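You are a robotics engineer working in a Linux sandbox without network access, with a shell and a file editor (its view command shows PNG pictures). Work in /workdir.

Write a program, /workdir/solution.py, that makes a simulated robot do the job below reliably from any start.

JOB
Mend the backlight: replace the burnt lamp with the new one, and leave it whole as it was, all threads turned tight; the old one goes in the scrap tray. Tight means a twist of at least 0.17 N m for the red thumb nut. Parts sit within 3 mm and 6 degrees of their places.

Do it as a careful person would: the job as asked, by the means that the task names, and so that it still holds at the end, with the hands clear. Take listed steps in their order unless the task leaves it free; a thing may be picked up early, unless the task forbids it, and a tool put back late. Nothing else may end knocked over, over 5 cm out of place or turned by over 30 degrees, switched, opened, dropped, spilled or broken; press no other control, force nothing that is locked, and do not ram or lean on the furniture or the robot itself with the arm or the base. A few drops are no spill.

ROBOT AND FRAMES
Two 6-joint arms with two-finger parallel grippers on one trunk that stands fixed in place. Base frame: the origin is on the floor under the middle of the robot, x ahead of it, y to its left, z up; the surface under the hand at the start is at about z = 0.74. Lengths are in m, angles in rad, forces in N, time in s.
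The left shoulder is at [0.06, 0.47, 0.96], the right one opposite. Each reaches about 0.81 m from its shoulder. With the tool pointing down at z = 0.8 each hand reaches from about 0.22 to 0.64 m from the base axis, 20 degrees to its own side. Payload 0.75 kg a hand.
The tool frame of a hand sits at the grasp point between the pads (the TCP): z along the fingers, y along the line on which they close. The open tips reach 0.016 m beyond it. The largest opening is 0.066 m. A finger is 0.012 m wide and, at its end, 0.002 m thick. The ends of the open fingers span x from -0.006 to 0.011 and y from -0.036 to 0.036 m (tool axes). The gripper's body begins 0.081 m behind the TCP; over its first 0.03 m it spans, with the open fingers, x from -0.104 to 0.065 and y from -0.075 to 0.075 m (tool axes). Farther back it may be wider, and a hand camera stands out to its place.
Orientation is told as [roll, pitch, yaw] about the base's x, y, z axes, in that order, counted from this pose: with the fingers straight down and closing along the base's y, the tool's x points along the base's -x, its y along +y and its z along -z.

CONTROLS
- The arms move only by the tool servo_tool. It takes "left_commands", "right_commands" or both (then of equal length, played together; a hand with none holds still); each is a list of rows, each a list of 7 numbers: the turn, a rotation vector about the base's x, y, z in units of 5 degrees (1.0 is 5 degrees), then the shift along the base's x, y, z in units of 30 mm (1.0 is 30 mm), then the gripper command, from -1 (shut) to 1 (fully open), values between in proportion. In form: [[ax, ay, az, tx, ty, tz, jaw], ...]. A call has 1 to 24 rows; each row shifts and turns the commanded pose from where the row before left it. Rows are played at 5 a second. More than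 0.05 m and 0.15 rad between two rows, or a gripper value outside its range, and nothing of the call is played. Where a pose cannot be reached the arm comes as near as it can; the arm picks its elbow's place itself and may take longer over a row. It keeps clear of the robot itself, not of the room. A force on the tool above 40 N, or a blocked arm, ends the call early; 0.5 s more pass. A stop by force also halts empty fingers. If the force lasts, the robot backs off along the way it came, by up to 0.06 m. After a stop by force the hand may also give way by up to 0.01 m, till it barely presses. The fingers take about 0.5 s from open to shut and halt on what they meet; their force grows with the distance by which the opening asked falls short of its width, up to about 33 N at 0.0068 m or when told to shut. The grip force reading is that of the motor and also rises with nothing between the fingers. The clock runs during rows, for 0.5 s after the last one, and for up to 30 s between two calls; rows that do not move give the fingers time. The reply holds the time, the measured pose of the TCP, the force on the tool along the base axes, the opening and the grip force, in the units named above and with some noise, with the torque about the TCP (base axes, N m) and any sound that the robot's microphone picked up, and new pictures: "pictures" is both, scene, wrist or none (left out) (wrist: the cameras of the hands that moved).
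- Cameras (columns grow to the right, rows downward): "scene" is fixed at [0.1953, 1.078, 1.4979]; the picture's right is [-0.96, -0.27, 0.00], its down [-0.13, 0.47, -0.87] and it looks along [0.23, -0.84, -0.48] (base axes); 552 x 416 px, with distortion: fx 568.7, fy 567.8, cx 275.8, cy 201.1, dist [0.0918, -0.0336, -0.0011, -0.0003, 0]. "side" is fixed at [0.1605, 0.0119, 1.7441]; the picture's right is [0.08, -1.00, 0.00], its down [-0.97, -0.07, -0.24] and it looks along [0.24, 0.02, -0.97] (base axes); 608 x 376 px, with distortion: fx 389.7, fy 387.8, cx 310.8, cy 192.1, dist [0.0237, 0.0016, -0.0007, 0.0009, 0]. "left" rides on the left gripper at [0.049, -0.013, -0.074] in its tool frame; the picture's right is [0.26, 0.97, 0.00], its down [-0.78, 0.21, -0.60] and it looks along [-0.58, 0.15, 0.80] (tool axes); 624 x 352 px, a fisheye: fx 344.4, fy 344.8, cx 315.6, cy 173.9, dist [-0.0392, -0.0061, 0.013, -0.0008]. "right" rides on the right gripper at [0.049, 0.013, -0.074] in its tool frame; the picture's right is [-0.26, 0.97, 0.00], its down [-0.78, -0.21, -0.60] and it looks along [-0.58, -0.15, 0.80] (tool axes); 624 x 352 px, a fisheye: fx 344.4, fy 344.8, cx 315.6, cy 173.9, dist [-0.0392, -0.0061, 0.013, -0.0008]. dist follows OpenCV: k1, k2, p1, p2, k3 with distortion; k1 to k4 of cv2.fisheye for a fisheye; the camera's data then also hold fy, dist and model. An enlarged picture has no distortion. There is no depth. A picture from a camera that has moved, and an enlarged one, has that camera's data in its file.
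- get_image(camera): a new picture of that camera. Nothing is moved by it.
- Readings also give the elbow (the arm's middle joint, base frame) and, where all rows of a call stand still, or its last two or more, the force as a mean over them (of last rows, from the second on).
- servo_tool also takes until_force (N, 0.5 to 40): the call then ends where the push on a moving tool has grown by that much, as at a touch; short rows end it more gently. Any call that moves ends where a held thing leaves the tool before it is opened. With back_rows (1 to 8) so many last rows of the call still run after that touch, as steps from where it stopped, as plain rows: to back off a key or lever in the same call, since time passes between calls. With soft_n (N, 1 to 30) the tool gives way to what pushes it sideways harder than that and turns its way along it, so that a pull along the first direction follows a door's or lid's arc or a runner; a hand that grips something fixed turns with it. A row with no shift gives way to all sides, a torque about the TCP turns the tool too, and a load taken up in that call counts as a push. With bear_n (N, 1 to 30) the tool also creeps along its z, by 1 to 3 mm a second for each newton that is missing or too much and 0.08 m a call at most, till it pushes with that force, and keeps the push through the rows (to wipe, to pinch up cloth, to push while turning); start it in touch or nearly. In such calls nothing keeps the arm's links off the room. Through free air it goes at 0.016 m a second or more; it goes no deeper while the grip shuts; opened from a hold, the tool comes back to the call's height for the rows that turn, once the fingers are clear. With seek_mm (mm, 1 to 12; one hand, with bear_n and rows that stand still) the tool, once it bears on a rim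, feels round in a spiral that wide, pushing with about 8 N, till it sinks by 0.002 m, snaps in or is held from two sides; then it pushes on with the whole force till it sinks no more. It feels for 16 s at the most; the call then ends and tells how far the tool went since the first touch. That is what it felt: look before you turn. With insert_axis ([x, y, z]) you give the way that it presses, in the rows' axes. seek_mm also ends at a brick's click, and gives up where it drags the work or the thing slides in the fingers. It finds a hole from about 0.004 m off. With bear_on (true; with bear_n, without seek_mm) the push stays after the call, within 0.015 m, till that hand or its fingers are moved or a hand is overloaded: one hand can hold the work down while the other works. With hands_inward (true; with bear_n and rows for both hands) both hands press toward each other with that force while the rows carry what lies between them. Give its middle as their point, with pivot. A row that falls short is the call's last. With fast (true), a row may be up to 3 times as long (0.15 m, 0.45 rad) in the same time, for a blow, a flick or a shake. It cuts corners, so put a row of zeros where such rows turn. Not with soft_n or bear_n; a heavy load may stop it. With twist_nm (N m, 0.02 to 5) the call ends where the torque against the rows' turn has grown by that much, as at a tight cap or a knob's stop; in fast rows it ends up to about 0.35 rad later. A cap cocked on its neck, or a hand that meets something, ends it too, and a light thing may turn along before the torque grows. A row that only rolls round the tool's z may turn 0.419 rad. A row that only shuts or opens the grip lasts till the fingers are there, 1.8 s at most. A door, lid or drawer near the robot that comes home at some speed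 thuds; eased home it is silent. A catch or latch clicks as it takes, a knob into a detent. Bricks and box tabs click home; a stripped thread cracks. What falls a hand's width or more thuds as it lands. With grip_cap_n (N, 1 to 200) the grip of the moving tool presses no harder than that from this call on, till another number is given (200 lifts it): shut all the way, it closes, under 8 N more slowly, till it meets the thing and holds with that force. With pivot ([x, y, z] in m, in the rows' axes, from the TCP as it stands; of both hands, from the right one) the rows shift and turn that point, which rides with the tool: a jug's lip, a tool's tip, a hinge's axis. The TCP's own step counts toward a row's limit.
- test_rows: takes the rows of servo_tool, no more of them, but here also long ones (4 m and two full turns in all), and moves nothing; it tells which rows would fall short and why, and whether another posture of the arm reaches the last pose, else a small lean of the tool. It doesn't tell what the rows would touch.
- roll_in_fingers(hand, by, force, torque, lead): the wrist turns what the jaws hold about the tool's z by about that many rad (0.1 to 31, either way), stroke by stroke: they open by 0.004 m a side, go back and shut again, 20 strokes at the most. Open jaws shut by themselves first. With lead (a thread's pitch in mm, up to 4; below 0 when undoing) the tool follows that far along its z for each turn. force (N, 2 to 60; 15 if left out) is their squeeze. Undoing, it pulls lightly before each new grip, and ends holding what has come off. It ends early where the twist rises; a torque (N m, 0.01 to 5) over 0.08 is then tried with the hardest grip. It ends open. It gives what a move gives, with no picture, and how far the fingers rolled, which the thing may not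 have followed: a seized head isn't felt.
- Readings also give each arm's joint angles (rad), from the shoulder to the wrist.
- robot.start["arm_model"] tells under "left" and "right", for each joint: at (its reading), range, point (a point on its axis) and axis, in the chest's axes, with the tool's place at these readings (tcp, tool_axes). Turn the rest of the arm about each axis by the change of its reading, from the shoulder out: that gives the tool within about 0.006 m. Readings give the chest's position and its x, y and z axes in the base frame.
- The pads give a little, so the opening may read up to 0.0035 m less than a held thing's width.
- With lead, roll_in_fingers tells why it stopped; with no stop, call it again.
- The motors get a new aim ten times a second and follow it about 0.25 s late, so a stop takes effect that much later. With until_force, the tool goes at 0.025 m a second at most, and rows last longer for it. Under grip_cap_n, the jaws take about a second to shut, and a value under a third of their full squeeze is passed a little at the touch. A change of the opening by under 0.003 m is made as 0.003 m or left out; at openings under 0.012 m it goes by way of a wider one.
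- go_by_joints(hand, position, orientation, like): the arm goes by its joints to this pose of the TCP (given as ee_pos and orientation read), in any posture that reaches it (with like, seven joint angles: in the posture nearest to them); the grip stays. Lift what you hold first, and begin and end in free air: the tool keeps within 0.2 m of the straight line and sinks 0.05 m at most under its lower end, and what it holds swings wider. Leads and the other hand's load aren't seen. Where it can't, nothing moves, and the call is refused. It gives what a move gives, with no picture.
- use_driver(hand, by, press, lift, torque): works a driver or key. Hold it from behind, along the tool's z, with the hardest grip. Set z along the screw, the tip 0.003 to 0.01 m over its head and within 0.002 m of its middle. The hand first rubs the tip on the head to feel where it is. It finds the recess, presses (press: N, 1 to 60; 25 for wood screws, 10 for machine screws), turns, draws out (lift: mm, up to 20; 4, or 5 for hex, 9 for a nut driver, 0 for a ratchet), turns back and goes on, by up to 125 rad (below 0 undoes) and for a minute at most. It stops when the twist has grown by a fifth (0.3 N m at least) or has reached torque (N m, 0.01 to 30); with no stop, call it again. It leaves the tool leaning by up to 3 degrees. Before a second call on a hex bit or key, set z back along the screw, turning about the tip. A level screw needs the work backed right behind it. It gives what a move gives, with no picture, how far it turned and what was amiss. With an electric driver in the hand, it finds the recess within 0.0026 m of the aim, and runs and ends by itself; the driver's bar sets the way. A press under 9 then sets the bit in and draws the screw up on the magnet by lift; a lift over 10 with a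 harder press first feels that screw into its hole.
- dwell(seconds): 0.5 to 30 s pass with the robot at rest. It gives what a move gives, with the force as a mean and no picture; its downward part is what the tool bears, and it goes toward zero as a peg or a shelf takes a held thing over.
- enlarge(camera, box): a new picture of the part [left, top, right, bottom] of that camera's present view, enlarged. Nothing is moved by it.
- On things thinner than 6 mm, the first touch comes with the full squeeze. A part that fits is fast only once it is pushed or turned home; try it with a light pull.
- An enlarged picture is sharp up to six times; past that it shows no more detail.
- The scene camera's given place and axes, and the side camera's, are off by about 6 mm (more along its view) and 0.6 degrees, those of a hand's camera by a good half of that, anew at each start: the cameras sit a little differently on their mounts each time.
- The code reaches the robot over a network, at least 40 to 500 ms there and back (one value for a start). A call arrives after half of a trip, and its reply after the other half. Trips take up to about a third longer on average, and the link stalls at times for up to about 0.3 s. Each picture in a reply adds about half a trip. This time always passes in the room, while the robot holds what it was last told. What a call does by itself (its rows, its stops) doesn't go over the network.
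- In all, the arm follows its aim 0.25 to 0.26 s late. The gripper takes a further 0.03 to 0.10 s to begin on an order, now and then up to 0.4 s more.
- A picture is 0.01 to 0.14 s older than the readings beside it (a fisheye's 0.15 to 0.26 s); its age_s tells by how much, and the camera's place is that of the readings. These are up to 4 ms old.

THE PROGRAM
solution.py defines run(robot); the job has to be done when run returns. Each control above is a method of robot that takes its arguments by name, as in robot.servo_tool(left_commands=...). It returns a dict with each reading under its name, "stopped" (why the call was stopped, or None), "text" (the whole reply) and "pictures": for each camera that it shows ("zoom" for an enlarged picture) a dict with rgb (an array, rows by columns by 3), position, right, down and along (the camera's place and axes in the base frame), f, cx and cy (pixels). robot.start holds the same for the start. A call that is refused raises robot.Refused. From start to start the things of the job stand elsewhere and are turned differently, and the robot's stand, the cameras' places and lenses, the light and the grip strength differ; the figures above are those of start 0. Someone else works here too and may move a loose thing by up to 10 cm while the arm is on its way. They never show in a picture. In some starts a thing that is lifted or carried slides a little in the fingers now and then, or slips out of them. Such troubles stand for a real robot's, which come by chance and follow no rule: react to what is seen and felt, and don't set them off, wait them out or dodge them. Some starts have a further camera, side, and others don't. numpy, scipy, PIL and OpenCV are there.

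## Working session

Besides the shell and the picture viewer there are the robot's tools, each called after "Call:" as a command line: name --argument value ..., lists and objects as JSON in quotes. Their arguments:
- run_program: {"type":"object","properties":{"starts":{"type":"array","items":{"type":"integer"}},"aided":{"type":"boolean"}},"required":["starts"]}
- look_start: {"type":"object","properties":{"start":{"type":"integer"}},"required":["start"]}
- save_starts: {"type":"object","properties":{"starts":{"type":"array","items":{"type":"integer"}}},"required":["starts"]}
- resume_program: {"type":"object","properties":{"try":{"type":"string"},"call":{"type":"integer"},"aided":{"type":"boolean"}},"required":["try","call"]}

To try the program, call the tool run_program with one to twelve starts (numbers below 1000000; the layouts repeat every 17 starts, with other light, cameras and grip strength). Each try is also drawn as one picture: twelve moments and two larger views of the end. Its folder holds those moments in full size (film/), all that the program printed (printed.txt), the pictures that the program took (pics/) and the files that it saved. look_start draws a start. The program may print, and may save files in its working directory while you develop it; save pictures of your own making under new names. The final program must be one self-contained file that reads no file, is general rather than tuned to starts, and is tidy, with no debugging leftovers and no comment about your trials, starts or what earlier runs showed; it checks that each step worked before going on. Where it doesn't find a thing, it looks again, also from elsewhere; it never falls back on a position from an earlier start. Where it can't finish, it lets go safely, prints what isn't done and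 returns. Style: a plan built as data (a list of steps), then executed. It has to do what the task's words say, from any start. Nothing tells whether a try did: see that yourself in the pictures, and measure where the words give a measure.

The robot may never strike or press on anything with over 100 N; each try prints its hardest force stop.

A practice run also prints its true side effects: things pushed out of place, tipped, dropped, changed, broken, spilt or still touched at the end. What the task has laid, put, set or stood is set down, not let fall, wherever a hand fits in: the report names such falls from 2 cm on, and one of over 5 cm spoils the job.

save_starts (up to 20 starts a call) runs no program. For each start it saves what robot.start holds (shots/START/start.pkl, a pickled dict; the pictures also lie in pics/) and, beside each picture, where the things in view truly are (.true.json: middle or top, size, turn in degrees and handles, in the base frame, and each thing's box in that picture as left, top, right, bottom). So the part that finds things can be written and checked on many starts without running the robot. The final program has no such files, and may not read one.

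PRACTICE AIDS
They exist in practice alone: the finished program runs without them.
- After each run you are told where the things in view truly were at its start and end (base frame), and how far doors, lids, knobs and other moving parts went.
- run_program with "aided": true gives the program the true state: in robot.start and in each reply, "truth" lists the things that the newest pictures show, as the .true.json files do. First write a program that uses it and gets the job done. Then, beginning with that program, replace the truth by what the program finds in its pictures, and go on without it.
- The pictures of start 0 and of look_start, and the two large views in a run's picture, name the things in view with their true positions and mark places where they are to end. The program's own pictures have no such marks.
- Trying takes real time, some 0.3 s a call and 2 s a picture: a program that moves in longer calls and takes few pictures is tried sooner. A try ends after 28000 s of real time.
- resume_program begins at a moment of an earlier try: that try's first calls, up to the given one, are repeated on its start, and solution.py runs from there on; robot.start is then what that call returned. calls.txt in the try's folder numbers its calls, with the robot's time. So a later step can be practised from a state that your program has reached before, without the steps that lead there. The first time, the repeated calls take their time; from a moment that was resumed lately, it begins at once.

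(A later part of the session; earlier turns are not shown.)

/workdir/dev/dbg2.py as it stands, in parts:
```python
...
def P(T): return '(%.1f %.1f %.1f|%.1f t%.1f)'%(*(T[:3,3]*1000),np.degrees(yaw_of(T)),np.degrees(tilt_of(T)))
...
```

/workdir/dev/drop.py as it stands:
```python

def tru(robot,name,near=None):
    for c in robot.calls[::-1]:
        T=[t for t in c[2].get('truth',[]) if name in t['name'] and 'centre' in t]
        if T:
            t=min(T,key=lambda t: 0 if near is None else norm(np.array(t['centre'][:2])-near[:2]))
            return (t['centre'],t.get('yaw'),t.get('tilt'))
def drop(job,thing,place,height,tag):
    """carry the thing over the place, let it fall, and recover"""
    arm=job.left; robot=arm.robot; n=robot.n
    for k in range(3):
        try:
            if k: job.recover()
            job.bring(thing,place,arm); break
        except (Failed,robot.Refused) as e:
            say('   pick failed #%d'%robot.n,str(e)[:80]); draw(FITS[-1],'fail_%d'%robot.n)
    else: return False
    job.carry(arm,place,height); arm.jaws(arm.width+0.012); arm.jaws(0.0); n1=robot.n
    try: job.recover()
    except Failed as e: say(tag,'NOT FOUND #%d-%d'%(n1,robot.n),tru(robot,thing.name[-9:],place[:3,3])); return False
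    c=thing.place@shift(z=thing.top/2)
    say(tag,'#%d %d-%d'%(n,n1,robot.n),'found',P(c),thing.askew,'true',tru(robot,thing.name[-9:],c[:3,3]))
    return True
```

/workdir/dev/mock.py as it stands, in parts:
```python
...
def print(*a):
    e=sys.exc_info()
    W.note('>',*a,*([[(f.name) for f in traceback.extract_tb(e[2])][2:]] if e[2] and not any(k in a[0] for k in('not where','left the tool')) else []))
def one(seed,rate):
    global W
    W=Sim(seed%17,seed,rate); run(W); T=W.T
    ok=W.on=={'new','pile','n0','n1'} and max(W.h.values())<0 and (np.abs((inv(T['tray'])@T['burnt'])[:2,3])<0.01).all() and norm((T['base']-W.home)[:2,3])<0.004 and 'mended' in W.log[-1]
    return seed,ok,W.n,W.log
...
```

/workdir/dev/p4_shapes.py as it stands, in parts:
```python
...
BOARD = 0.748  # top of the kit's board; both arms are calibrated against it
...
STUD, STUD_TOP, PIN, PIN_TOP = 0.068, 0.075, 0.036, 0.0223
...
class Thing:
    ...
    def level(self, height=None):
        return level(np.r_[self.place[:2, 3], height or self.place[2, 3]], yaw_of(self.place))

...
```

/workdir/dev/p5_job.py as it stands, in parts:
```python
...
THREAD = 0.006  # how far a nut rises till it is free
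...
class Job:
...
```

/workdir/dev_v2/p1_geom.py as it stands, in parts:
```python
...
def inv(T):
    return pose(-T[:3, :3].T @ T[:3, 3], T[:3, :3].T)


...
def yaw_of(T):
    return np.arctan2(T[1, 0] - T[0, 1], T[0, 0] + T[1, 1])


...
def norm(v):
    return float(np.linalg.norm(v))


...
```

```bash
cd /workdir; cat dev/mock.py; cat dev/p4_shapes.py
```

```text
"""kinematic stand-in with true vision: finds logic and reach faults"""
import sys,json,glob,traceback,os
os.environ['OMP_NUM_THREADS']=os.environ['OPENBLAS_NUM_THREADS']='1'
exec(open('/workdir/dev/lib.py').read())
cv2.setNumThreads(1)
ZOOM={tuple(BOX_WIDE):(308.3,319.2,308.2),tuple(BOX_NEAR):json.load(open('/workdir/runs/050_start34/pics/486_zoom.json'))}
z=ZOOM[tuple(BOX_NEAR)]; ZOOM[tuple(BOX_NEAR)]=(z['f'],z['cx'],z['cy'])
HALF=dict(base=BASE,new=LAMP,burnt=LAMP,pile=PLATE,n0=NUT,n1=NUT,tray=TRAY,rails=RAILS)
TOP=dict(base=BASE_TOP,new=LAMP_TOP,burnt=LAMP_TOP,pile=PILE,n0=NUT_TOP,n1=NUT_TOP)
BLANK=np.zeros((624,624,3),np.uint8)
class Sim:
    class Refused(Exception): pass
    def __init__(s,start,seed,rate):
        s.rng=np.random.default_rng(seed); s.rate=rate; st=pickle.load(open('/workdir/shots/%d/start.pkl'%start,'rb')); s.start=st
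        T={}
        for f in glob.glob('/workdir/shots/%d/pics/*.true.json'%start):
            j=json.load(open(f))
            for t in (j if isinstance(j,list) else j['things']):
                if 'centre' in t: T[t['name']]=level(np.r_[t['centre'][:2],BOARD],np.radians(t.get('yaw',0)))
        s.board=T['repair kit board']@turn(z=np.pi/2); B=T['backlight base']; s.home=B
        s.T=dict(base=B,tray=T['scrap tray'],new=T['new lamp'],rails=s.board@shift(y=0.23),burnt=B@shift(z=BASE_TOP),pile=B@shift(z=BASE_TOP),n0=B@shift(-STUD,0,PILE_TOP),n1=B@shift(STUD,0,PILE_TOP))
        s.on={'burnt','pile','n0','n1'}; s.h={'n0':0.,'n1':0.}; s.A={}; s.log=[]; s.n=0; s.step=''; s.hits={}
        for side in ('left','right'):
            a=Arm(Fake(st),side); a.c=a._hold(a.q); a.T=a._chain(a.c)[0]; a.g=None; a.w=OPEN; a.tz=0; s.A[side]=a
    def blocks(s,name):
        T=s.T[name]
        if name=='base': b=[(shift(),BASE,BASE_TOP),(shift(-STUD),(.003,.003),STUD_TOP),(shift(STUD),(.003,.003),STUD_TOP)]
        elif name=='tray': b=framed(TRAY,np.subtract(TRAY,.004),TRAY_FLOOR,TRAY_TOP)
        elif name=='rails': b=[(shift(y=y),(RAILS[0],.004),RAIL_TOP) for y in (-.045,.045)]
        elif name=='pile': b=framed(PLATE,WINDOW,PILE-.012,PILE)
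        elif name[0]=='n' and name!='new': b=[(shift(),(.0095,.0095),NUT_TOP)]
        else: b=[(shift(),HALF[name],TOP[name])]
        return [(T@o,h,T[2,3]+t) for o,h,t in b]
    def rest(s,name):
        T=s.T[name]; L=level(T[:3,3],yaw_of(T)); B=s.T['base']; m=(inv(B)@L)
        if name in('n0','n1'):
            for x in (-STUD,STUD):
                if norm(m[:2,3]-[x,0])<0.002 and 'pile' in s.on: s.T[name]=level(apply(B,(x,0,PILE_TOP+THREAD)),yaw_of(T)); s.on.add(name); s.h[name]=THREAD; return
        elif norm(m[:2,3])<0.003 and abs(wrap(yaw_of(m),np.pi))<0.05 and (name=='pile' or 'pile' not in s.on):
            s.T[name]=B@shift(z=BASE_TOP)@turn(z=np.pi*(m[0,0]<0)); s.on.add(name); return
        for push in np.arange(0,0.08,0.002):
          for d in s.rng.permutation(8):
            p=L[:2,3]+push*np.array([np.cos(d*np.pi/4),np.sin(d*np.pi/4)]); under=[(t,gaps(p[None],0,(0,0),b,h)[0]<-0.004) for k in s.T if k!=name for b,h,t in s.blocks(k) if gaps(p[None],yaw_of(L),HALF[name],b,h)[0]<0 and s.T[k][2,3]<L[2,3]+0.004]
            top=max(under+[(BOARD,True)]); 
            if top[1] or sum(abs(t-top[0])<1e-4 for t,_ in under)>1: s.T[name]=level(np.r_[p,top[0]],yaw_of(L)); return
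    def reply(s,stopped=None):
        r=dict(stopped=stopped)
        for side,a in s.A.items():
            T=a._chain(a.q)[0]
            r.update({side+'_gripper_width':a.w,side+'_ft_torque':[0,0,a.tz],side+'_ft_force':[0,0,0],side+'_joint angles':np.insert(a.q,2,0).tolist(),side+'_ee_pos':T[:3,3].tolist(),side+'_orientation':Rotation.from_matrix((T@DOWN)[:3,:3]).as_euler('xyz').tolist()})
        return r
    def note(s,*a): s.log.append('#%d %s: %s'%(s.n,s.step,' '.join(map(str,a))))
    def collide(s,a,T):
        if T[2,3]>BOARD+0.2: return
        H=np.array([[-1.5,0,16],[9,2,16],[9,9,0],[-8,6,0],[14,30,-18],[-10,20,-18],[14,42,-30],[-20,27,-40],[20,27,-40]])*1e-3+[0,a.w/2,0]
        Q=np.vstack([H,H*[1,-1,1],[(x,y,-0.081) for x in (-.104,-.05,0,.065) for y in (-.075,0,.075)]]); Q=apply(T,Q); own=np.zeros((0,3))
        if a.g and a.g!='base' and a.g not in s.on: own=apply(s.T[a.g],[(x*HALF[a.g][0],y*HALF[a.g][1],0.007) for x in (-.7,0,.7) for y in (-.7,.7)])
        if a.g=='base': own=apply(s.T['base'],[(x*BASE[0],y*BASE[1],0.004) for x in np.linspace(-1,1,9) for y in np.linspace(-1,1,5)])
        for k in s.T:
            if k==a.g or a.g=='base' and k in s.on: continue
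            for b,h,t in s.blocks(k):
                for tag,X in (('hand',Q),('load',own)):
                    if len(X):
                        m=apply(inv(b),X); d=np.minimum((h-np.abs(m[:,:2])).min(1),np.minimum(t-X[:,2],X[:,2]-b[2,3]+0.003)).max()
                        if d>0.002 and (s.step,k,tag) not in s.hits: s.hits[s.step,k,tag]=1; s.note('HIT',a.side,tag,k,'%.1f'%(d*1000),'w%.0f'%(a.w*1000))
    def settle(s,a):
        want=a.c-(a._hold(a.q)-a.q); P_=PLAY*a._load(a.q); old=a._chain(a.q)[0]; a.q=np.clip(a.q,want-P_,want+P_); T=a._chain(a.q)[0]; a.tz=0
        if a.g:
            N=T@a.grip; g=a.g
            if g=='base':
                N=level(np.r_[N[:2,3],BOARD],yaw_of(N)); D=N@inv(s.T['base'])
                for k in s.on|{'base'}: s.T[k]=D@s.T[k]
            elif g in s.h and g in s.on and not (s.h[g]>=THREAD and N[2,3]>s.T[g][2,3]+0.003):
                d=wrap(yaw_of(T@DOWN)-yaw_of(old@DOWN)); s.h[g]=min(s.h[g]+d/2/np.pi*0.001,THREAD); a.tz=max(-s.h[g],0)*2*np.pi/0.001*0.4
                s.T[g]=level(np.r_[s.T[g][:2,3],BOARD+PILE_TOP+s.h[g]],0)
            else:
                s.on.discard(g); s.T[g]=N; keep=dict(s.T); on=set(s.on); h=dict(s.h)
                if N[2,3]<BOARD+0.085:
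                    s.rest(g); R=s.T[g]; s.T,s.on,s.h=keep,on,h
                    if norm((R-N)[:2,3])<0.0035 and R[2,3]>N[2,3]: a.q=a.sunk(a.q,T[2,3]+R[2,3]-N[2,3]); T=a._chain(a.q)[0]; s.T[g]=T@a.grip
        s.collide(a,T); return norm((T-old)[:3,3]),T
    def servo_tool(s,**k):
        s.n+=1; (key,rows),=k.items(); a=s.A[key[:-9]]
        for r in rows:
            if norm(r[3:6])*0.03>0.05 or norm(r[:3])*np.radians(5)>0.42: raise s.Refused('row')
            if any(r[:6]):
                a.T=pose(a.T[:3,3]+0.03*np.array(r[3:6]),rotmat(np.radians(5)*np.array(r[:3]))@a.T[:3,:3]); c=a.solve(a.T,a.c,False)
                if c is None or (c<a.limits[:,0]).any() or (c>a.limits[:,1]).any(): s.note('SHORT',a.side,c)
                else: a.c=c
                moved,T=s.settle(a)
                if moved>0.008 and a.g in('new','burnt','n0','n1') and a.g not in s.on and s.T[a.g][2,3]>BOARD+0.03 and s.rng.random()<0.02*s.rate:
                    g=a.g; a.g=None; a.w=0.0; s.T[g]=s.T[g]@turn(z=s.rng.normal(0,.2)); s.rest(g); s.note('slip',g,P(s.T[g])); a.c=a._hold(a.q); a.T=a._chain(a.c)[0]; return s.reply('left the tool')
                if moved>0.02 and not a.g and s.rng.random()<0.004*s.rate: s.meddle(T)
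            o=(r[6]+1)/2*OPEN
            if a.g and o>a.w+0.0015:
                g=a.g; a.g=None
                if g!='base' and g not in s.on:
                    z=s.T[g][2,3]; s.rest(g)
                    if z-s.T[g][2,3]>0.008: s.note('FELL',g,round((z-s.T[g][2,3])*1000))
            if not a.g:
                T=a._chain(a.q)[0]
                for g in ('n0','n1','pile','new','burnt'):
                    if g in('new','burnt') and g in s.on and 'pile' in s.on: continue
                    m=inv(s.T[g])@T@inv(FINGERTIPS); w=2*HALF[g][1]
                    if o<w-0.002<a.w and abs(m[0,3])<HALF[g][0] and abs(m[1,3])<0.008 and -0.004<m[2,3]<TOP[g]-0.001 and (g in s.h or abs(wrap(yaw_of(m),np.pi))<0.3):
                        if g=='pile' and s.on&{'n0','n1'}: g='base'
                        a.g,a.w,a.grip=g,w-0.001,inv(T)@s.T[g]; break
                else: a.w=o
        return s.reply()
    def meddle(s,T):
        L=[g for g in ('new','burnt','n0','n1') if g not in s.on and s.T[g][2,3]<BOARD+0.001 and all(a.g!=g for a in s.A.values()) and norm((T-s.T[g])[:3,3])>0.11]
        if not L: return
        g=L[s.rng.integers(len(L))]
        for _ in range(30):
            d=s.rng.uniform(0,2*np.pi); p=s.T[g][:2,3]+s.rng.uniform(.03,.1)*np.array([np.cos(d),np.sin(d)]); y=yaw_of(s.T[g])+s.rng.normal(0,.4); N=level(np.r_[p,BOARD],y)
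            if (np.abs((inv(s.board)@N)[:2,3])<np.subtract(BOARD_HALF,0.02)).all() and all(gaps(p[None],y,HALF[g],b,h)[0]>0.01 for k in s.T if k!=g for b,h,t in s.blocks(k)):
                s.T[g]=N; s.note('moved',g,P(N)); return
    def go_by_joints(s,hand,position,orientation,like):
        s.n+=1; a=s.A[hand]; a.c=np.array(like)[JOINTS]; a.T=a._chain(a.c)[0]; s.settle(a); return s.reply()
    def enlarge(s,camera,box):
        s.n+=1; a=s.A[camera]; C=a._chain(a.q)[0]@MOUNT[camera]; f,cx,cy=ZOOM[tuple(box)]; s.cam=C
        return dict(pictures=dict(zoom=dict(rgb=BLANK,f=f,cx=cx,cy=cy,position=C[:3,3],right=C[:3,0],down=C[:3,1],along=C[:3,2])))
def _vi(s,p):
    s.f,s.centre=p['f'],np.array([p['cx'],p['cy']]); s.camera=s.true=pose(p['position'],np.column_stack([p[k] for k in ('right','down','along')])); s.free=np.ones((624,624),np.uint8); s.world=dict(W.T); s.on=set(W.on)
View.__init__=_vi; View.cue=lambda s,n: None
KIND=dict(whole_outline=['base'],base_edges=['base'],pile_outline=['pile'],new_outline=['new'],burnt_outline=['burnt'],nut_outline=['n0','n1'],tray_outline=['tray'],rails_outline=['rails'])
def cands(view,outline):
    return [view.world[k] for k in KIND[outline.__name__] if not (k in('new','burnt') and k in view.on and 'pile' in view.on) and not (outline is whole_outline and 'pile' not in view.on)]
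def _fit(s,view,outline,guess,doubt,rough=0.):
    s.view,s.outline,s.guess,s.doubt,s.seen,s.left,s.share,s.count,s.cues=view,outline,guess,doubt,guess,doubt,0.,0,{}
    back=adjoint(inv(guess)); sig=np.sqrt(np.diag(back@doubt@back.T))
    for T in cands(view,outline):
        S=inv(view.true)@T; y=yaw_of(inv(S)@guess); S=S@turn(z=y if outline is nut_outline else np.pi*(abs(y)>np.pi/2)); m=untwist(inv(guess)@S)
        if norm(m[:2])<3*sig[0]+0.004 and abs(m[2])<3*sig[2]+0.005 and abs(m[5])<0.15:
            s.seen=S
            if s._lay_out(): s.share,s.count,s.left=1.,len(s.P),doubt*0.01
            else: s.seen=guess
Fit.__init__=_fit
def _gs(s,view,floor):
    return [level(np.r_[(view.camera@inv(view.true)@T)[:2,3],floor],yaw_of(T)) for T in cands(view,s.outline) if abs(T[2,3]-floor)<0.025 and view.sees(view.project(apply(inv(view.true)@T,[(x*s.patch[0]*.8,y*s.patch[1]*.8,s.top) for x in(-1,1) for y in(-1,1)]))).all()]
Thing.guesses=_gs
Arm.learn_seat=lambda s: setattr(s,'knows_seat',True)
_at=Job.attempt
def _a(s,what,step,names):
    W.step=step.__name__
    def st(*a):
        try: step(*a)
        except Exception as e: raise
    return _at(s,what,step,names)
Job.attempt=_a
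def print(*a):
    e=sys.exc_info()
    W.note('>',*a,*([[(f.name) for f in traceback.extract_tb(e[2])][2:]] if e[2] and not any(k in a[0] for k in('not where','left the tool')) else []))
def one(seed,rate):
    global W
    W=Sim(seed%17,seed,rate); run(W); T=W.T
    ok=W.on=={'new','pile','n0','n1'} and max(W.h.values())<0 and (np.abs((inv(T['tray'])@T['burnt'])[:2,3])<0.01).all() and norm((T['base']-W.home)[:2,3])<0.004 and 'mended' in W.log[-1]
    return seed,ok,W.n,W.log
if __name__=='__main__':
    import multiprocessing,builtins,functools
    a,b,rate=int(sys.argv[1]),int(sys.argv[2]),float(sys.argv[3])
    with multiprocessing.Pool(int(os.environ.get('J',2))) as p:
        for seed,ok,n,log in p.imap(functools.partial(one,rate=rate),range(a,b)):
            builtins.print('==',seed,'OK' if ok else 'BAD',n,flush=True)
            for l in log:
                if 'mended' not in l: builtins.print('   ',l[:260],flush=True)


# ---------------------------------------------------------------- the parts (x along a part, z up from its foot)

BOARD = 0.748  # top of the kit's board; both arms are calibrated against it
BOARD_HALF, BOARD_SHIFT = (0.160, 0.340), -0.230  # the board, in the frame of its rails
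BASE, BASE_TOP = (0.095, 0.045), 0.016
STUD, STUD_TOP, PIN, PIN_TOP = 0.068, 0.075, 0.036, 0.0223
PLATE, WINDOW, PILE = (0.080, 0.028), (0.050, 0.022), 0.048  # the pile: reflector, diffuser, pane and frame
LAYERS = (0.0, 0.020, 0.028, 0.036)  # where each of them begins
PILE_TOP = BASE_TOP + PILE
LAMP, LAMP_TOP = (0.043, 0.017), 0.010
NUT, NUT_TOP = (0.012, 0.012), 0.014
TRAY, TRAY_TOP, TRAY_FLOOR = (0.075, 0.055), 0.025, 0.004
RAILS, RAIL_TOP = (0.140, 0.045), 0.008
SPARE = 0.007  # between an open finger and the part


def block(half, low, high, x=0.0):
    return (x - half[0], -half[1], low), (x + half[0], half[1], high)


def framed(outer, inner, floor, top):
    """A floor with four walls round it, as (place, half size, top) of each."""
    (x, y), (a, b) = np.add(outer, inner) / 2, np.subtract(outer, inner) / 2
    return [(shift(), outer, floor)] + [wall for side in (-1, 1) for wall in (
        (shift(x=side * x), (a, outer[1]), top), (shift(y=side * y), (outer[0], b), top))]


def frame_edges(top, eye, others=()):
    """Outline of the wooden frame whose top face lies at that height."""
    (a, b), (c, d), low, high = PLATE, np.add(WINDOW, 0.001), top - 0.012, top - 0.001
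    bars = [((-a, -b, low), (a, -d, high)), ((-a, d, low), (a, b, high)),
            ((-a, -b, low), (-c, b, high)), ((c, -b, low), (a, b, high))]
    edges = box_edges("warm", PLATE, low - 0.0005, top, eye, 0.00075)
    edges += box_edges("warm", np.subtract(WINDOW, 0.00007), low - 0.001, top, eye, 0.0017, hole=True)
    return unhidden(edges, eye, bars + list(others))


def base_edges(eye, others=()):
    return unhidden(box_edges("slate", np.subtract(BASE, 0.0002), 0, BASE_TOP, eye, 0.0012, walls=False), eye, others)


def whole_outline(eye):
    nuts = [block((0.013, 0.013), PILE_TOP, PILE_TOP + 0.02, x) for x in (-STUD, STUD)]
    return frame_edges(PILE_TOP, eye, nuts) + base_edges(eye, nuts + [block(PLATE, BASE_TOP, PILE_TOP)])


def pile_outline(eye):
    return frame_edges(PILE, eye)


def lamp_holes(eye):
    return [round_edge("light", (x, 0), 0.0025, LAMP_TOP, LAMP_TOP, eye, hole=True, n=16) for x in (-PIN, PIN)]


def new_outline(eye):
    edges = box_edges("light", np.subtract(LAMP, 0.0002), LAMP_TOP, LAMP_TOP, eye) + lamp_holes(eye)
    if norm(eye) < 0.22:
        for diode in [(0.012 * i, 0.009 * j) for i in range(-2, 3) for j in (-1, 0, 1)]:
            edges += box_edges("warm", (0.0025, 0.0025), 0.0107, 0.0111, eye, centre=diode)
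    return edges


def burnt_outline(eye):
    return box_edges("tan", np.subtract(LAMP, 0.0002), 0, LAMP_TOP, eye, walls=False) + lamp_holes(eye)


def nut_outline(eye):
    """The far part of the nut's rim; its near wall mirrors the room."""
    cue, P, tangent, outward = round_edge("red", (0, 0), 0.01183, 0.0129, 0.0129, eye, n=120)
    far = outward @ eye < 0.25 * norm(eye[:2])
    return [(cue, P[far], tangent[far], outward[far])]


def tray_outline(eye):
    return box_edges("warm", TRAY, 0, TRAY_TOP, eye, 0.001, walls=False, step=0.004)


def rails_outline(eye):
    return [edge for y in (-RAILS[1], RAILS[1])
            for edge in box_edges("warm", (RAILS[0], 0.004), 0, RAIL_TOP, eye, centre=(0, y), step=0.005)]


# Where a part may be, from the logarithms of red, green and blue on a map seen from above.

MAP_STEP = 0.0015
MAP = np.dstack(np.meshgrid(np.arange(0.17, 0.68, MAP_STEP), np.arange(-0.62, 0.62, MAP_STEP)))


def disc(size):
    return cv2.getStructuringElement(cv2.MORPH_ELLIPSE, (int(size / MAP_STEP) | 1,) * 2)


def brown(r, g, b):
    return [(r - g > low) & (r - g < 0.75) & (g - b > 0.1) & (g - b < r - g + 0.4) for low in (0.06, 0.15)]


def red(r, g, b):
    return [(r - g > low) & (g - b < 0.6 * (r - g)) for low in (0.55, 0.8)]


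def yellow(r, g, b):
    return [(r - g < 0.35) & (g - b > r - g + low) & (r - g > -0.12) for low in (0.2, 0.35)]


def bright(r, g, b):
    return [(r > r.max() - less) & (r - g < 0.25) for less in (0.08, 0.16, 0.28, 0.45)]


def dark(r, g, b):
    return [g < g.max() - less for less in (0.6, 0.9, 1.2)]


def wooden(r, g, b):
    return [(cv2.morphologyEx(r - b, cv2.MORPH_TOPHAT, disc(0.025)) > 0.18) & (r - g < 0.3)]


class Thing:
    """A part of the kit: how it looks, how it is gripped and where it was last seen."""

    def __init__(self, name, outline, colour, half, top, grip=0.003, seat=None, patch=None, offsets=(0,)):
        self.name, self.outline, self.colour, self.half, self.top = name, outline, colour, half, top
        self.grip, self.seat = grip, seat  # the fingertips over its foot; its place on the backlight's base
        self.patch, self.offsets = patch or half, offsets  # its coloured patch, and its middle from there
        self.round = half == NUT
        self.rough = 0.0003 if self.round else 0.0
        self.spins = np.arange(0, 2 * np.pi, np.pi / 6 if self.round else np.pi)
        self.holds = (0, -0.022, 0.022) if half == LAMP else (0,)  # where along it the fingers may go
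        self.slides = ()  # how deep it may sink in the fingers and still be held
        self.blocks = [(shift(), half, top)]  # what a hand must keep clear of
        self.share = 0.7  # how much of its outline a picture has to show
        self.place, self.mounted, self.lost, self.askew = None, False, False, False

    def level(self, height=None):
        return level(np.r_[self.place[:2, 3], height or self.place[2, 3]], yaw_of(self.place))

    def stance(self):
        return self.place if self.askew else self.level()

    def corners(self):
        return [(x * self.half[0], y * self.half[1], z) for x in (-1, 1) for y in (-1, 1) for z in (0, self.top)]

    def bodies(self, place):
        return [(place @ offset, half, place[2, 3] + top) for offset, half, top in self.blocks]

    def fit(self, view, place, doubt=0.003, height=0.002):
        yaw, tilt = 0.0 if self.round else min(10 * doubt, 0.08), min(30 * doubt, 0.2) if self.askew else 0.004
        place = place if self.askew else level(place[:3, 3], yaw_of(place))
        return view.fit(self.outline, place, spread(doubt, height, tilt, yaw), self.rough)

    def guesses(self, view, floor):
        """Places of the patches that have the thing's colour and size, the likeliest first."""
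        uv = view.project(apply(inv(view.camera), np.dstack([MAP, np.full(MAP.shape[:2], floor + self.top)])))
        shown, found, places = view.sees(uv), [], []
        for mask in self.colour(*cv2.split(sample(view.logs, uv) * shown[..., None])):
            mask = cv2.morphologyEx((mask & shown).astype(np.uint8), cv2.MORPH_CLOSE, disc(0.007))
            for contour in cv2.findContours(mask, cv2.RETR_LIST, cv2.CHAIN_APPROX_SIMPLE)[0]:
                middle, size, angle = cv2.minAreaRect(contour)
                yaw = np.radians(angle) + (size[0] < size[1]) * np.pi / 2
                misfit = np.abs(np.log((np.sort(size)[::-1] * MAP_STEP / 2 + 0.004) / np.add(self.patch, 0.004))).max()
                place = level(np.r_[MAP[0, 0] + np.multiply(middle, MAP_STEP), floor], yaw)
                found += [(misfit, place @ shift(y=y)) for y in self.offsets if misfit < 0.35]
        for _, place in sorted(found, key=lambda entry: entry[0]):
            if all(norm((place - other)[:2, 3]) > 0.006 for other in places):
                places.append(place)
        return places[:6]

    def search(self, view, floors, height):
        """Places on or near these floors at which the outline fits the picture, the best first."""
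        guesses, places = [place for floor in floors for place in self.guesses(view, floor)], []
        fits = [self.fit(view, self.fit(view, place, 0.005, height).place, 0.002, height) for place in guesses]
        for fit in sorted(fits, key=lambda fit: -fit.share):
            off_floor = np.abs(fit.place[2, 3] - np.array(floors)).min() - np.sqrt(view.doubt[2, 2])
            if fit.good(self.share - 0.1 * self.lost) and off_floor < 0.008 + height and all(
                    norm(view.project(fit.seen[:3, 3]) - uv) > 15 for uv, _ in places):
                places.append((view.project(fit.seen[:3, 3]), fit.place))
        return [place for _, place in places[:3]]

    def covers(self, place):
        return self.place is not None and (np.abs((inv(self.place) @ place)[:2, 3]) < self.half).all()

    def take_place(self, place):
        """Takes over a fitted place, turned end for end if that keeps its former heading."""
        flip = self.place is not None and abs(wrap(yaw_of(place) - yaw_of(self.place))) > np.pi / 2
        self.place, self.lost = place @ turn(z=np.pi * flip), False


def gaps(points, yaw, half, body, body_half):
    """Gaps between a rectangle, put at each of these points, and a body's rectangle."""
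    A, B = rotmat((0, 0, yaw))[:2, :2], rotmat((0, 0, yaw_of(body)))[:2, :2]
    axes = np.hstack([A, B])
    return (np.abs((points - body[:2, 3]) @ axes) - np.abs(axes.T @ A) @ half - np.abs(axes.T @ B) @ body_half).max(-1)


def finger_room(thing, points, yaw, bodies, foot):
    """The least gap that open fingers round the thing, whose foot is so high, would leave to these bodies."""
    least = np.ones(len(points))
    for body, half, top in bodies:
        over = min(top - foot - thing.grip, 0.05)
        if over > -0.003:
            hand = 0.008 + 0.3 * over, min(thing.half[1] + SPARE, OPEN / 2) + 0.004 + 0.85 * over
            least = np.minimum(least, gaps(points, yaw, hand, body, half))
    return least


def room(thing, points, yaw, bodies):
    """The least gap that the thing on the board, or the fingers round it, would leave to these bodies."""
    own = [gaps(points, yaw, thing.half, body, half) for body, half, _ in bodies]
    return np.min(own + [finger_room(thing, points, yaw, bodies, BOARD)], axis=0)
```

```bash
cd /workdir; cat dev/p1_geom.py dev/p2_vis.py; cat dev/lib.py; cat build.sh
```

```text
"""Mends the backlight: takes off its thumb nuts and frames, swaps the lamp and builds it up again.

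Every place comes from outlines fitted in the hand cameras' pictures, which also calibrate the arms.
PLAN, at the end, lists the steps.
"""
import itertools

import cv2
import numpy as np
from scipy.spatial.transform import Rotation


class Failed(Exception):
    """A step could not be done."""


class OutOfReach(Failed):
    """No grip takes the thing where it is to go."""


# ---------------------------------------------------------------- poses

def rotmat(v):
    return cv2.Rodrigues(np.asarray(v, float))[0]


def rotvec(R):
    return Rotation.from_matrix(R[:3, :3]).as_rotvec()


def pose(p=(0, 0, 0), R=None):
    T = np.eye(4)
    T[:3, 3] = p
    if R is not None:
        T[:3, :3] = R[:3, :3]
    return T


def shift(x=0.0, y=0.0, z=0.0):
    return pose((x, y, z))


def turn(x=0.0, y=0.0, z=0.0):
    return pose(R=rotmat((x, y, z)))


def level(p, yaw):
    return pose(p, rotmat((0, 0, yaw)))


def twist(x):
    return pose(x[:3], rotmat(x[3:]))


def untwist(T):
    return np.r_[T[:3, 3], rotvec(T)]


def inv(T):
    return pose(-T[:3, :3].T @ T[:3, 3], T[:3, :3].T)


def apply(T, P):
    return np.asarray(P, float) @ T[:3, :3].T + T[:3, 3]


def adjoint(T):
    """Maps a small motion given in the frame T into the frame that T is given in."""
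    R = T[:3, :3]
    return np.block([[R, np.cross(T[:3, 3], R.T).T], [np.zeros((3, 3)), R]])


def gap(T, goal):
    """Shift and turn, in the outer axes, that take T to the goal."""
    return np.r_[goal[:3, 3] - T[:3, 3], rotvec(goal[:3, :3] @ T[:3, :3].T)]


def yaw_of(T):
    return np.arctan2(T[1, 0] - T[0, 1], T[0, 0] + T[1, 1])


def tilt_of(T):
    return np.arccos(np.clip(T[2, 2], -1, 1))


def wrap(angle, period=2 * np.pi):
    return (angle + period / 2) % period - period / 2


def norm(v):
    return float(np.linalg.norm(v))


def spread(xy, z, tilt, yaw):
    """Covariance of a pose in its own frame."""
    return np.diag(np.square([xy, xy, z, tilt, tilt, yaw]))


DOWN = pose(R=np.diag([-1.0, 1.0, -1.0]))


# ---------------------------------------------------------------- pictures

CUES = {  # from the logarithms of red, green and blue: greater on the thing than beside it
    "warm": lambda r, g, b: r - b,
    "red": lambda r, g, b: 1.5 * (r - g),
    "tan": lambda r, g, b: 2.4 * (r - g) - 0.8 * (g - b),
    "light": lambda r, g, b: 1.5 * g,
    "dark": lambda r, g, b: -g,
    "black": lambda r, g, b: -np.maximum(np.maximum(r, g), np.maximum(b, np.log(62))),
    "slate": lambda r, g, b: 1.5 * (r - b) - g,
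}


def sample(image, uv):
    flat = uv.reshape(len(uv), -1, 2).astype(np.float32)
    out = cv2.remap(image, flat[..., 0], flat[..., 1], cv2.INTER_LINEAR, borderMode=cv2.BORDER_REPLICATE)
    return out.reshape(uv.shape[:-1] + image.shape[2:])


class View:
    """An undistorted picture with its camera."""

    def __init__(self, picture):
        self.rgb = picture["rgb"].astype(np.float32)
        self.f = picture["f"]
        self.centre = np.array([picture["cx"], picture["cy"]])
        axes = np.column_stack([picture[k] for k in ("right", "down", "along")])
        self.camera = pose(picture["position"], Rotation.from_matrix(axes).as_matrix())
        self.doubt = spread(0.008, 0.012, 0.012, 0.012)
        self.free = np.ones(self.rgb.shape[:2], np.uint8)
        self.logs = np.log(cv2.GaussianBlur(self.rgb, (0, 0), 0.8) + 12)

    def project(self, P):
        return P[..., :2] / np.maximum(P[..., 2:], 1e-4) * self.f + self.centre

    def cue(self, name):
        return CUES[name](*cv2.split(self.logs))

    def sees(self, uv):
        inside = (uv > 4).all(-1) & (uv < np.array(self.free.shape[::-1]) - 5).all(-1)
        inside[inside] = self.free[uv[inside, 1].astype(int), uv[inside, 0].astype(int)] > 0
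        return inside

    def fit(self, outline, place, doubt, rough=0.0):
        """Fits a thing near a place in the room; the doubt is that of the place, in the thing's own frame."""
        guess = inv(self.camera) @ place
        fit = Fit(self, outline, guess, self.doubt + adjoint(guess) @ doubt @ adjoint(guess).T, rough)
        fit.place = self.camera @ fit.seen
        return fit

    def mask_out(self, P, margin=4):
        """Leaves the outline of these points (camera frame) out of all fits."""
        hull = cv2.convexHull(np.clip(self.project(P), -2e4, 2e4).astype(np.int32))
        cv2.fillConvexPoly(self.free, hull, 0)
        cv2.polylines(self.free, [hull], True, 0, 2 * margin)


# An outline is a list of (cue, points, tangents, outward normals) in the thing's frame.

def line_edge(cue, a, b, outward, step=0.002):
    a, b = np.array(a, float), np.array(b, float)
    n = max(2, int(norm(b - a) / step))
    P = a + ((np.arange(n) + 0.5) / n)[:, None] * (b - a)
    return cue, P, np.tile((b - a) / norm(b - a), (n, 1)), np.tile(np.array(outward, float), (n, 1))


def silhouette(P, outward, low, high, bevel, eye):
    """Moves points of a plan to where the bevelled wall over them ends, as seen from the eye."""
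    corners = np.array([(-bevel, high), (0, high - bevel), (0, low + bevel), (-bevel, low)])
    Q = P * [1, 1, 0] + corners[:, None, :1] * outward + corners[:, None, 1:] * [0, 0, 1]
    out = ((Q - eye) * outward).sum(2) / np.maximum(eye[2] - Q[..., 2], 1e-3)
    return Q[out.argmax(0), np.arange(len(P))]


def box_edges(cue, half, low, high, eye, bevel=0.0, hole=False, walls=True, centre=(0, 0), step=0.0025):
    """Outline of an upright block, or of a window; without walls, only where its top ends it."""
    edges = []
    for axis in (0, 1):
        for side in (-1, 1):
            along, outward = np.zeros((2, 3))
            along[1 - axis], outward[axis] = half[1 - axis] - 0.001 - bevel, -side if hole else side
            mid = np.r_[centre, 0] + side * half[axis] * np.abs(outward)
            if walls or (eye - mid) @ outward < 0:
                mid = silhouette(mid[None], outward[None], low, high, bevel, eye)[0]
                edges.append(line_edge(cue, mid - along, mid + along, outward, step))
    return edges


def round_edge(cue, centre, radius, low, high, eye, bevel=0.0, hole=False, n=40):
    """Outline of an upright cylinder, or of a bore."""
    a = (np.arange(n) + 0.5) * 2 * np.pi / n
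    radial = np.column_stack([np.cos(a), np.sin(a), np.zeros(n)])
    outward = -radial if hole else radial
    P = silhouette(np.r_[centre, 0] + radius * radial, outward, low, high, bevel, eye)
    return cue, P, np.cross([0, 0, 1], radial), outward


def unhidden(edges, eye, blocks):
    """Drops the points that blocks, given as (low corner, high corner), hide from the eye."""
    kept = []
    for cue, P, tangent, outward in edges:
        seen = np.ones(len(P), bool)
        for Q in (P, P + 0.001 * outward):
            ray = np.where(np.abs(eye - Q) < 1e-9, 1e-9, eye - Q)
            for low, high in blocks:
                a, b = (np.add(low, 3e-4) - Q) / ray, (np.subtract(high, 3e-4) - Q) / ray
                enter, leave = np.minimum(a, b).max(1), np.maximum(a, b).min(1)
                seen &= ~((enter < leave) & (leave > 0) & (enter < 1))
        kept.append((cue, P[seen], tangent[seen], outward[seen]))
    return kept


class Fit:
    """Fits an outline to a picture. `seen` is the thing's pose in the camera's frame."""

    def __init__(self, view, outline, guess, doubt, rough=0.0):
        self.view, self.outline, self.guess, self.doubt = view, outline, guess, doubt
        self.seen, self.left, self.share, self.count = guess, doubt, 0.0, 0
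        self.cues = {}
        if not self._lay_out():
            return
        J = self._slopes()
        reach = 3 * np.sqrt(np.einsum("ij,jk,ik->i", J, doubt, J).mean())
        if reach > 9:
            self._search(min(reach, 90))
        slack = rough * view.f / max(guess[2, 3], 0.05)
        for span in (10, 7, 5, 3, 3):
            if span < reach + 3 and self._lay_out():
                self._solve(*self._find_edges(span + slack), span / 2.5 + 2 * slack)
        if self._lay_out():
            target, weight = self._find_edges(3 + slack)
            miss = ((target - self.uv) * self.normal).sum(1)
            self.hits = (np.abs(miss) < 1.2 + slack) & (weight > 0.3)
            self.share, self.count = self.hits.mean(), int(self.hits.sum())

    def good(self, share=0.55, count=25):
        return self.share >= share and self.count >= count

    def _lay_out(self):
        """Projects the outline; keeps the points that the picture shows."""
        view, T = self.view, self.seen
        edges = self.outline(inv(T)[:3, 3])
        names = np.concatenate([[e[0]] * len(e[1]) for e in edges])
        P, tangent, outward = (np.vstack([e[i] for e in edges]) for i in (1, 2, 3))
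        uv = view.project(apply(T, P))
        along = view.project(apply(T, P + 1e-4 * tangent)) - uv
        normal = along[:, ::-1] * [1, -1] / (np.linalg.norm(along, axis=1, keepdims=True) + 1e-12)
        normal *= np.sign(((view.project(apply(T, P + 1e-4 * outward)) - uv) * normal).sum(1, keepdims=True))
        keep = view.sees(uv) & (apply(T, P)[:, 2] > 0.015)
        self.names, self.P, self.uv, self.normal = names[keep], P[keep], uv[keep], normal[keep]
        for name in set(self.names) - set(self.cues):
            self.cues[name] = view.cue(name)
        return keep.sum() >= 8

    def _slopes(self):
        """How far each edge point moves along its normal per small motion of the thing."""
        Q = apply(self.seen, self.P)
        g = self.view.f / Q[:, 2:] * np.column_stack([self.normal, -(self.normal * Q[:, :2]).sum(1) / Q[:, 2]])
        return np.hstack([g, np.cross(Q, g)])

    def _search(self, reach):
        """Slides, turns and scales the outline over the blurred picture."""
        steps = np.arange(-reach, reach + 1, 3.0)
        slides = np.stack(np.meshgrid(steps, steps), -1).reshape(-1, 2)
        free = cv2.erode(self.view.free, np.ones((7, 7), np.uint8))[..., None]
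        slopes = {name: np.dstack(np.gradient(cv2.GaussianBlur(image, (0, 0), 3))[::-1]) * free
                  for name, image in self.cues.items()}
        pick = np.arange(len(self.P)) % (1 + len(self.P) // 160) == 0
        middle, best = self.uv.mean(0), (-np.inf,)
        turns = np.linspace(-1, 1, 7) * min(0.14, 3 * np.sqrt(np.trace(self.doubt[3:, 3:]) / 2))
        for angle in turns:
            for scale in (0.94, 1.0, 1.06) if reach > 25 else (1.0,):
                moved = scale * (self.uv - middle) @ rotmat((0, 0, angle))[:2, :2].T + middle
                score = -0.02 * np.square(slides / reach).sum(1) * pick.sum() / 10
                for name, slope in slopes.items():
                    k = pick & (self.names == name)
                    if k.any():
                        fall = -(sample(slope, moved[k] + slides[:, None]) * self.normal[k]).sum(2)
                        score = score + np.clip(fall, -0.03, 0.07).sum(1)
                if score.max() > best[0]:
                    best = score.max(), moved + slides[score.argmax()]
        self._solve(best[1], np.ones(len(self.P)), 30, noise=1.0)

    def _find_edges(self, span):
        steps = np.arange(-span - 1, span + 1.01, 0.5)
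        sideways = np.arange(-2, 3)[:, None] * (self.normal[:, ::-1] * [1, -1])[:, None, None]
        grid = self.uv[:, None, None] + steps[:, None, None] * self.normal[:, None, None] + sideways
        profile = np.zeros(grid.shape[:2])
        for name, image in self.cues.items():
            if (self.names == name).any():
                profile[self.names == name] = sample(image, grid[self.names == name]).mean(2)
        fall, at = profile[:, :-4] - profile[:, 4:], steps[2:-2]
        best = (np.minimum(fall, 0.5) + 0.1 * fall - 0.1 * (at / span) ** 2).argmax(1)
        offset, strength = at[best], fall[np.arange(len(best)), best]
        if span <= 3:
            colour = sample(self.view.rgb, grid).mean(2)
            change = np.square(colour[:, 2:] - colour[:, :-2]).sum(2) * (np.abs(steps[1:-1] - offset[:, None]) < 1.6)
            offset = (change * steps[1:-1]).sum(1) / (change.sum(1) + 1e-9)
        return self.uv + offset[:, None] * self.normal, np.clip(strength / 0.2 - 0.25, 0, 1)

    def _solve(self, target, weight, scale, noise=None):
        prior = np.linalg.inv(self.doubt)
        noise = noise or 1.0 + scale / 2  # px; neighbours share their errors
        for _ in range(5):
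            miss = ((target - self.view.project(apply(self.seen, self.P))) * self.normal).sum(1)
            w = weight / (1 + (miss / scale) ** 2) ** 2 / noise ** 2
            J = self._slopes()
            self.left = np.linalg.inv(J.T @ (J * w[:, None]) + prior)
            step = self.left @ (J.T @ (w * miss) + prior @ untwist(self.guess @ inv(self.seen)))
            self.seen = twist(step) @ self.seen
import pickle,numpy as np
exec(''.join(open('/workdir/dev/'+f).read() for f in ('p1_geom.py','p2_vis.py','p3_arm.py','p4_shapes.py','p5_job.py','dbg.py')))
class Fake:
    def __init__(s,start): s.start=start
def rd(r,side): return pose(r[side+'_ee_pos'],Rotation.from_euler('xyz',r[side+'_orientation']).as_matrix()@DOWN[:3,:3])
def views(run):
    out={}
    for l in pickle.load(open(run+'/log.pkl','rb')):
        v=View(dict(rgb=cv2.imread(run+'/'+l['name']+'.png')[...,::-1],f=l['f'],cx=l['c'][0],cy=l['c'][1],position=l['camera'][:3,3],right=l['camera'][:3,0],down=l['camera'][:3,1],along=l['camera'][:3,2]))
        v.doubt=l['doubt']; v.meta=l
        if 'free' in l: v.free=l['free']
        out[l['name']]=v
    return out
def rect(v,place,half,z,res,grid=None):
    x=np.arange(-half[0],half[0],res); y=np.arange(half[1],-half[1],-res); X,Y=np.meshgrid(x,y)
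    uv=v.project(apply(inv(v.camera)@place,np.dstack([X,Y,0*X+z]))); im=sample(v.rgb,uv)[...,::-1].astype(np.uint8).copy()
    if grid:
        for g in np.arange(-int(half[0]/grid),int(half[0]/grid)+1)*grid: u=int(round((g+half[0])/res)); cv2.line(im,(u,0),(u,12),(0,0,255)); cv2.putText(im,'%d'%round(g*1000),(u-6,22),0,0.3,(0,0,255))
        for g in np.arange(-int(half[1]/grid),int(half[1]/grid)+1)*grid: u=int(round((half[1]-g)/res)); cv2.line(im,(0,u),(12,u),(0,0,255)); cv2.putText(im,'%d'%round(g*1000),(14,u+3),0,0.3,(0,0,255))
    return im
def vw(run,n,cache={}):
    if run not in cache: cache[run]={l['n']:l for l in pickle.load(open(run+'/log.pkl','rb')) if 'n' in l}
    l=cache[run][n]
    import os
    Z=sorted((x for x in os.listdir(run+'/pics') if x.endswith('zoom.png')),key=lambda x:int(x.split('_')[0])); f=run+'/pics/'+Z[len(Z)-len(cache[run])+sorted(cache[run]).index(n)]
    v=View(dict(rgb=cv2.imread(f)[...,::-1],f=l['f'],cx=l['c'][0],cy=l['c'][1],position=l['camera'][:3,3],right=l['camera'][:3,0],down=l['camera'][:3,1],along=l['camera'][:3,2]))
    v.doubt=l['doubt']; v.meta=l
    for side in (-1,1): v.mask_out(apply(inv(l['seat']),(FINGER_HULL+[0,l['width']/2,0])*[1,side,1]))
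    return v
def crop(fit,r=130,k=600,gain=1.0):
    v=fit.view; c=fit.uv.mean(0); s=k/(2*r); M=np.array([[s,0,k/2-s*c[0]],[0,s,k/2-s*c[1]]]); im=cv2.warpAffine(np.clip(v.rgb[...,::-1]*gain,0,255).astype(np.uint8),M,(k,k),flags=cv2.INTER_CUBIC)
    for u,g in zip(fit.uv,fit.hits): cv2.circle(im,tuple(int(round(x)) for x in M@np.r_[u,1]),1,(0,255,0) if g else (255,255,0),-1)
    return im
def sheet(ims,cols,out='/tmp/m.png'):
    ims=list(ims)
    while len(ims)%cols: ims.append(ims[0]*0)
    cv2.imwrite(out,np.vstack([np.hstack(ims[i:i+cols]) for i in range(0,len(ims),cols)]))
def P(T): return '(%.1f %.1f %.1f|%.1f t%.1f)'%(*(T[:3,3]*1000),np.degrees(yaw_of(T)),np.degrees(tilt_of(T)))
#!/bin/bash
# usage: build.sh "python lines" [state.pkl] [experiment.py]
cd /workdir; cat dev/p1_geom.py dev/p2_vis.py dev/p3_arm.py dev/p4_shapes.py dev/p5_job.py dev/dbg.py dev/dbg2.py $3 > solution.py
echo "$1" >> solution.py
if [ -n "$2" ]; then echo "STATE='$(base64 -w0 $2)'" >> solution.py; python3 -c "import pickle;print('resume at call',pickle.load(open('$2','rb'))['n'])"; fi
python3 -m py_compile solution.py
```

```bash
cd /workdir; time python3 dev/mock.py 0 2 0 2>&1 | head -40
```

```text
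== 0 BAD 677
    #475 put_on_nut: > put the near thumb nut on its stud: the thumb nut is not to be seen on its stud ['nut_height']
    #515 put_on_nut: > put the near thumb nut on its stud: the thumb nut is not to be seen on its stud ['nut_height']
    #555 put_on_nut: > put the near thumb nut on its stud: the thumb nut is not to be seen on its stud ['nut_height']
    #595 put_on_nut: > put the near thumb nut on its stud: the thumb nut is not to be seen on its stud ['nut_height']
    #635 put_on_nut: > put the near thumb nut on its stud: the thumb nut is not to be seen on its stud ['nut_height']
    #675 put_on_nut: > put the near thumb nut on its stud: the thumb nut is not to be seen on its stud ['nut_height']
    #677 let_go: > Not done: put the near thumb nut on its stud; screw it down tight; put the far thumb nut on its stud; screw it down tight; slide the backlight back to its place; clear the hands
== 1 BAD 664
    #462 put_on_nut: > put the near thumb nut on its stud: the thumb nut is not to be seen on its stud ['nut_height']
    #502 put_on_nut: > put the near thumb nut on its stud: the thumb nut is not to be seen on its stud ['nut_height']
    #542 put_on_nut: > put the near thumb nut on its stud: the thumb nut is not to be seen on its stud ['nut_height']
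    #582 put_on_nut: > put the near thumb nut on its stud: the thumb nut is not to be seen on its stud ['nut_height']
    #622 put_on_nut: > put the near thumb nut on its stud: the thumb nut is not to be seen on its stud ['nut_height']
    #662 put_on_nut: > put the near thumb nut on its stud: the thumb nut is not to be seen on its stud ['nut_height']
    #664 let_go: > Not done: put the near thumb nut on its stud; screw it down tight; put the far thumb nut on its stud; screw it down tight; slide the backlight back to its place; clear the hands
real	0m11.193s
user	0m21.647s
sys	0m0.075s
```

```bash
cd /workdir; cat > /tmp/m1.py <<'E'
import builtins
src=open('/workdir/dev/mock.py').read().split("if __name__")[0]
exec(src)
_nh=Job.nut_height
def nh(s,nut,guess,view=None):
    try: return _nh(s,nut,guess,view)
    except Failed:
        builtins.print(W.n,W.on,[P(inv(W.T['base'])@W.T[k]) for k in('n0','n1')],P(inv(W.T['base'])@s.base.place),P(nut.seat),P(inv(W.T['base'])@nut.place)); raise
Job.nut_height=nh
one(0,0)
E
python3 /tmp/m1.py
```

```text
475 {'new', 'pile'} ['(-69.1 -17.9 64.0|101.5 t0.0)', '(101.4 -83.9 0.0|84.1 t0.0)'] (-0.0 -0.0 -0.0|-0.0 t0.0) (-68.0 0.0 64.0|0.0 t0.0) (-69.1 -1.9 68.1|-90.0 t0.9)
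515 {'new', 'pile'} ['(-69.1 -17.9 64.0|101.5 t0.0)', '(101.4 -83.9 0.0|84.1 t0.0)'] (-0.0 -0.0 -0.0|-0.0 t0.0) (-68.0 0.0 64.0|0.0 t0.0) (-69.1 -1.9 68.0|-90.0 t0.9)
555 {'new', 'pile'} ['(-69.1 -17.9 64.0|101.5 t0.0)', '(101.4 -83.9 0.0|84.1 t0.0)'] (-0.0 -0.0 0.0|-0.0 t0.0) (-68.0 0.0 64.0|0.0 t0.0) (-69.1 -1.9 68.0|-90.0 t0.9)
595 {'new', 'pile'} ['(-69.1 -17.9 64.0|101.5 t0.0)', '(101.4 -83.9 0.0|84.1 t0.0)'] (-0.0 -0.0 0.0|-0.0 t0.0) (-68.0 0.0 64.0|0.0 t0.0) (-69.1 -1.9 68.0|-90.0 t0.9)
635 {'new', 'pile'} ['(-69.1 -17.9 64.0|101.5 t0.0)', '(101.4 -83.9 0.0|84.1 t0.0)'] (-0.0 -0.0 -0.0|-0.0 t0.0) (-68.0 0.0 64.0|0.0 t0.0) (-69.1 -1.9 68.0|-90.0 t0.9)
675 {'new', 'pile'} ['(-69.1 -17.9 64.0|101.5 t0.0)', '(101.4 -83.9 0.0|84.1 t0.0)'] (-0.0 -0.0 0.0|-0.0 t0.0) (-68.0 0.0 64.0|0.0 t0.0) (-69.1 -1.9 68.0|-90.0 t0.9)
```

```bash
cd /workdir; python3 - <<'E'
s=open('dev/mock.py').read()
s=s.replace("""s.on.add(name); s.h[name]=THREAD; return
""","""s.on.add(name); s.h[name]=THREAD; return
                if norm(m[:2,3]-[x,0])<0.010 and any(a.g==name for a in s.A.values()): s.T[name]=level(np.r_[T[:2,3],BOARD+STUD_TOP],yaw_of(T)); return
""")
open('dev/mock.py','w').write(s)
E
time python3 dev/mock.py 0 4 0 2>&1 | head -40
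```

```text
== 0 OK 726
== 1 OK 705
== 2 OK 754
== 3 OK 728
real	0m16.062s
user	0m31.020s
sys	0m0.077s
```

```bash
cd /workdir; (J=1 nice python3 dev/mock.py 4 17 0 > /tmp/mock0.txt 2>&1; J=1 nice python3 dev/mock.py 100 250 2 > /tmp/mock2.txt 2>&1) > /dev/null 2>&1 &
cd /workdir; cat dev/drop.py dev/pilex.py dev/e27.py > /tmp/e.py; ./build.sh "VERBOSE=2" "" /tmp/e.py
```

```text
(no output)
```

Call:
resume_program --try "050_start34" --call 444 --aided true

```text
start 34: the program crashed; ended at 724 s after 76 calls; force stops 0; side effects: none; picture: runs/052_start34/film.png
truly, at the start (base frame, m): new lamp middle [0.317, -0.018, 0.753], turned 122.0 degrees; white reflector middle [0.475, 0.14, 0.774], turned -90.0 degrees; blue diffuser frame middle [0.475, 0.14, 0.788], turned -90.0 degrees; opal pane middle [0.475, 0.14, 0.796], turned -90.0 degrees; wooden field frame middle [0.475, 0.14, 0.806], turned -90.0 degrees; red thumb nut middle [0.475, 0.208, 0.819], turned -90.0 degrees; red thumb nut middle [0.475, 0.072, 0.819], turned -90.0 degrees; scrap tray top [0.52, -0.095, 0.752], turned 90.0 degrees; scrap tray middle [0.52, -0.095, 0.76], turned -90.0 degrees; backlight base middle [0.475, 0.14, 0.786], turned -90.0 degrees; repair kit board middle [0.45, 0.14, 0.748], turned -90.0 degrees
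truly, at the end (base frame, m): new lamp middle [0.44, 0.17, 0.769], turned 90.0 degrees; white reflector middle [0.44, 0.37, 0.766], turned -90.0 degrees; blue diffuser frame middle [0.438, 0.368, 0.78], turned -91.0 degrees; opal pane middle [0.435, 0.368, 0.788], turned -91.0 degrees; wooden field frame middle [0.435, 0.367, 0.798], turned -91.0 degrees; red thumb nut middle [0.354, 0.264, 0.755], turned -37.0 degrees; red thumb nut middle [0.358, 0.059, 0.755], turned -38.0 degrees; burnt lamp middle [0.519, -0.099, 0.757], turned -90.0 degrees; scrap tray top [0.52, -0.095, 0.752], turned 90.0 degrees; backlight base middle [0.439, 0.17, 0.786], turned -90.0 degrees; repair kit board middle [0.45, 0.14, 0.748], turned -90.0 degrees; scrap tray middle [0.52, -0.095, 0.76], turned -90.0 degrees
wedged #448 [440.0, 370.0, 766.0] -90.0 0 | [439.0, 371.0, 841.0] -90.0 1 | [439.0, 371.0, 853.0] -90.0 10 | [440.0, 371.0, 863.0] -90.0 10
put back #460 [440.0, 370.0, 766.0] -90.0 0 | [438.0, 368.0, 780.0] -91.0 0 | [435.0, 368.0, 788.0] -91.0 0 | [435.0, 367.0, 798.0] -91.0 0
Traceback (most recent call last):
  File "solution.py", line 1809, in run
    job.study(arm,job.base,STUDIES,0.01); job.find(job.pile)
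                                          ~~~~~~~~^^^^^^^^^^
  File "solution.py", line 1029, in find
    raise Failed("the %s is nowhere to be seen" % thing.name)
<run_path>.Failed: the pile of frames is nowhere to be seen
```

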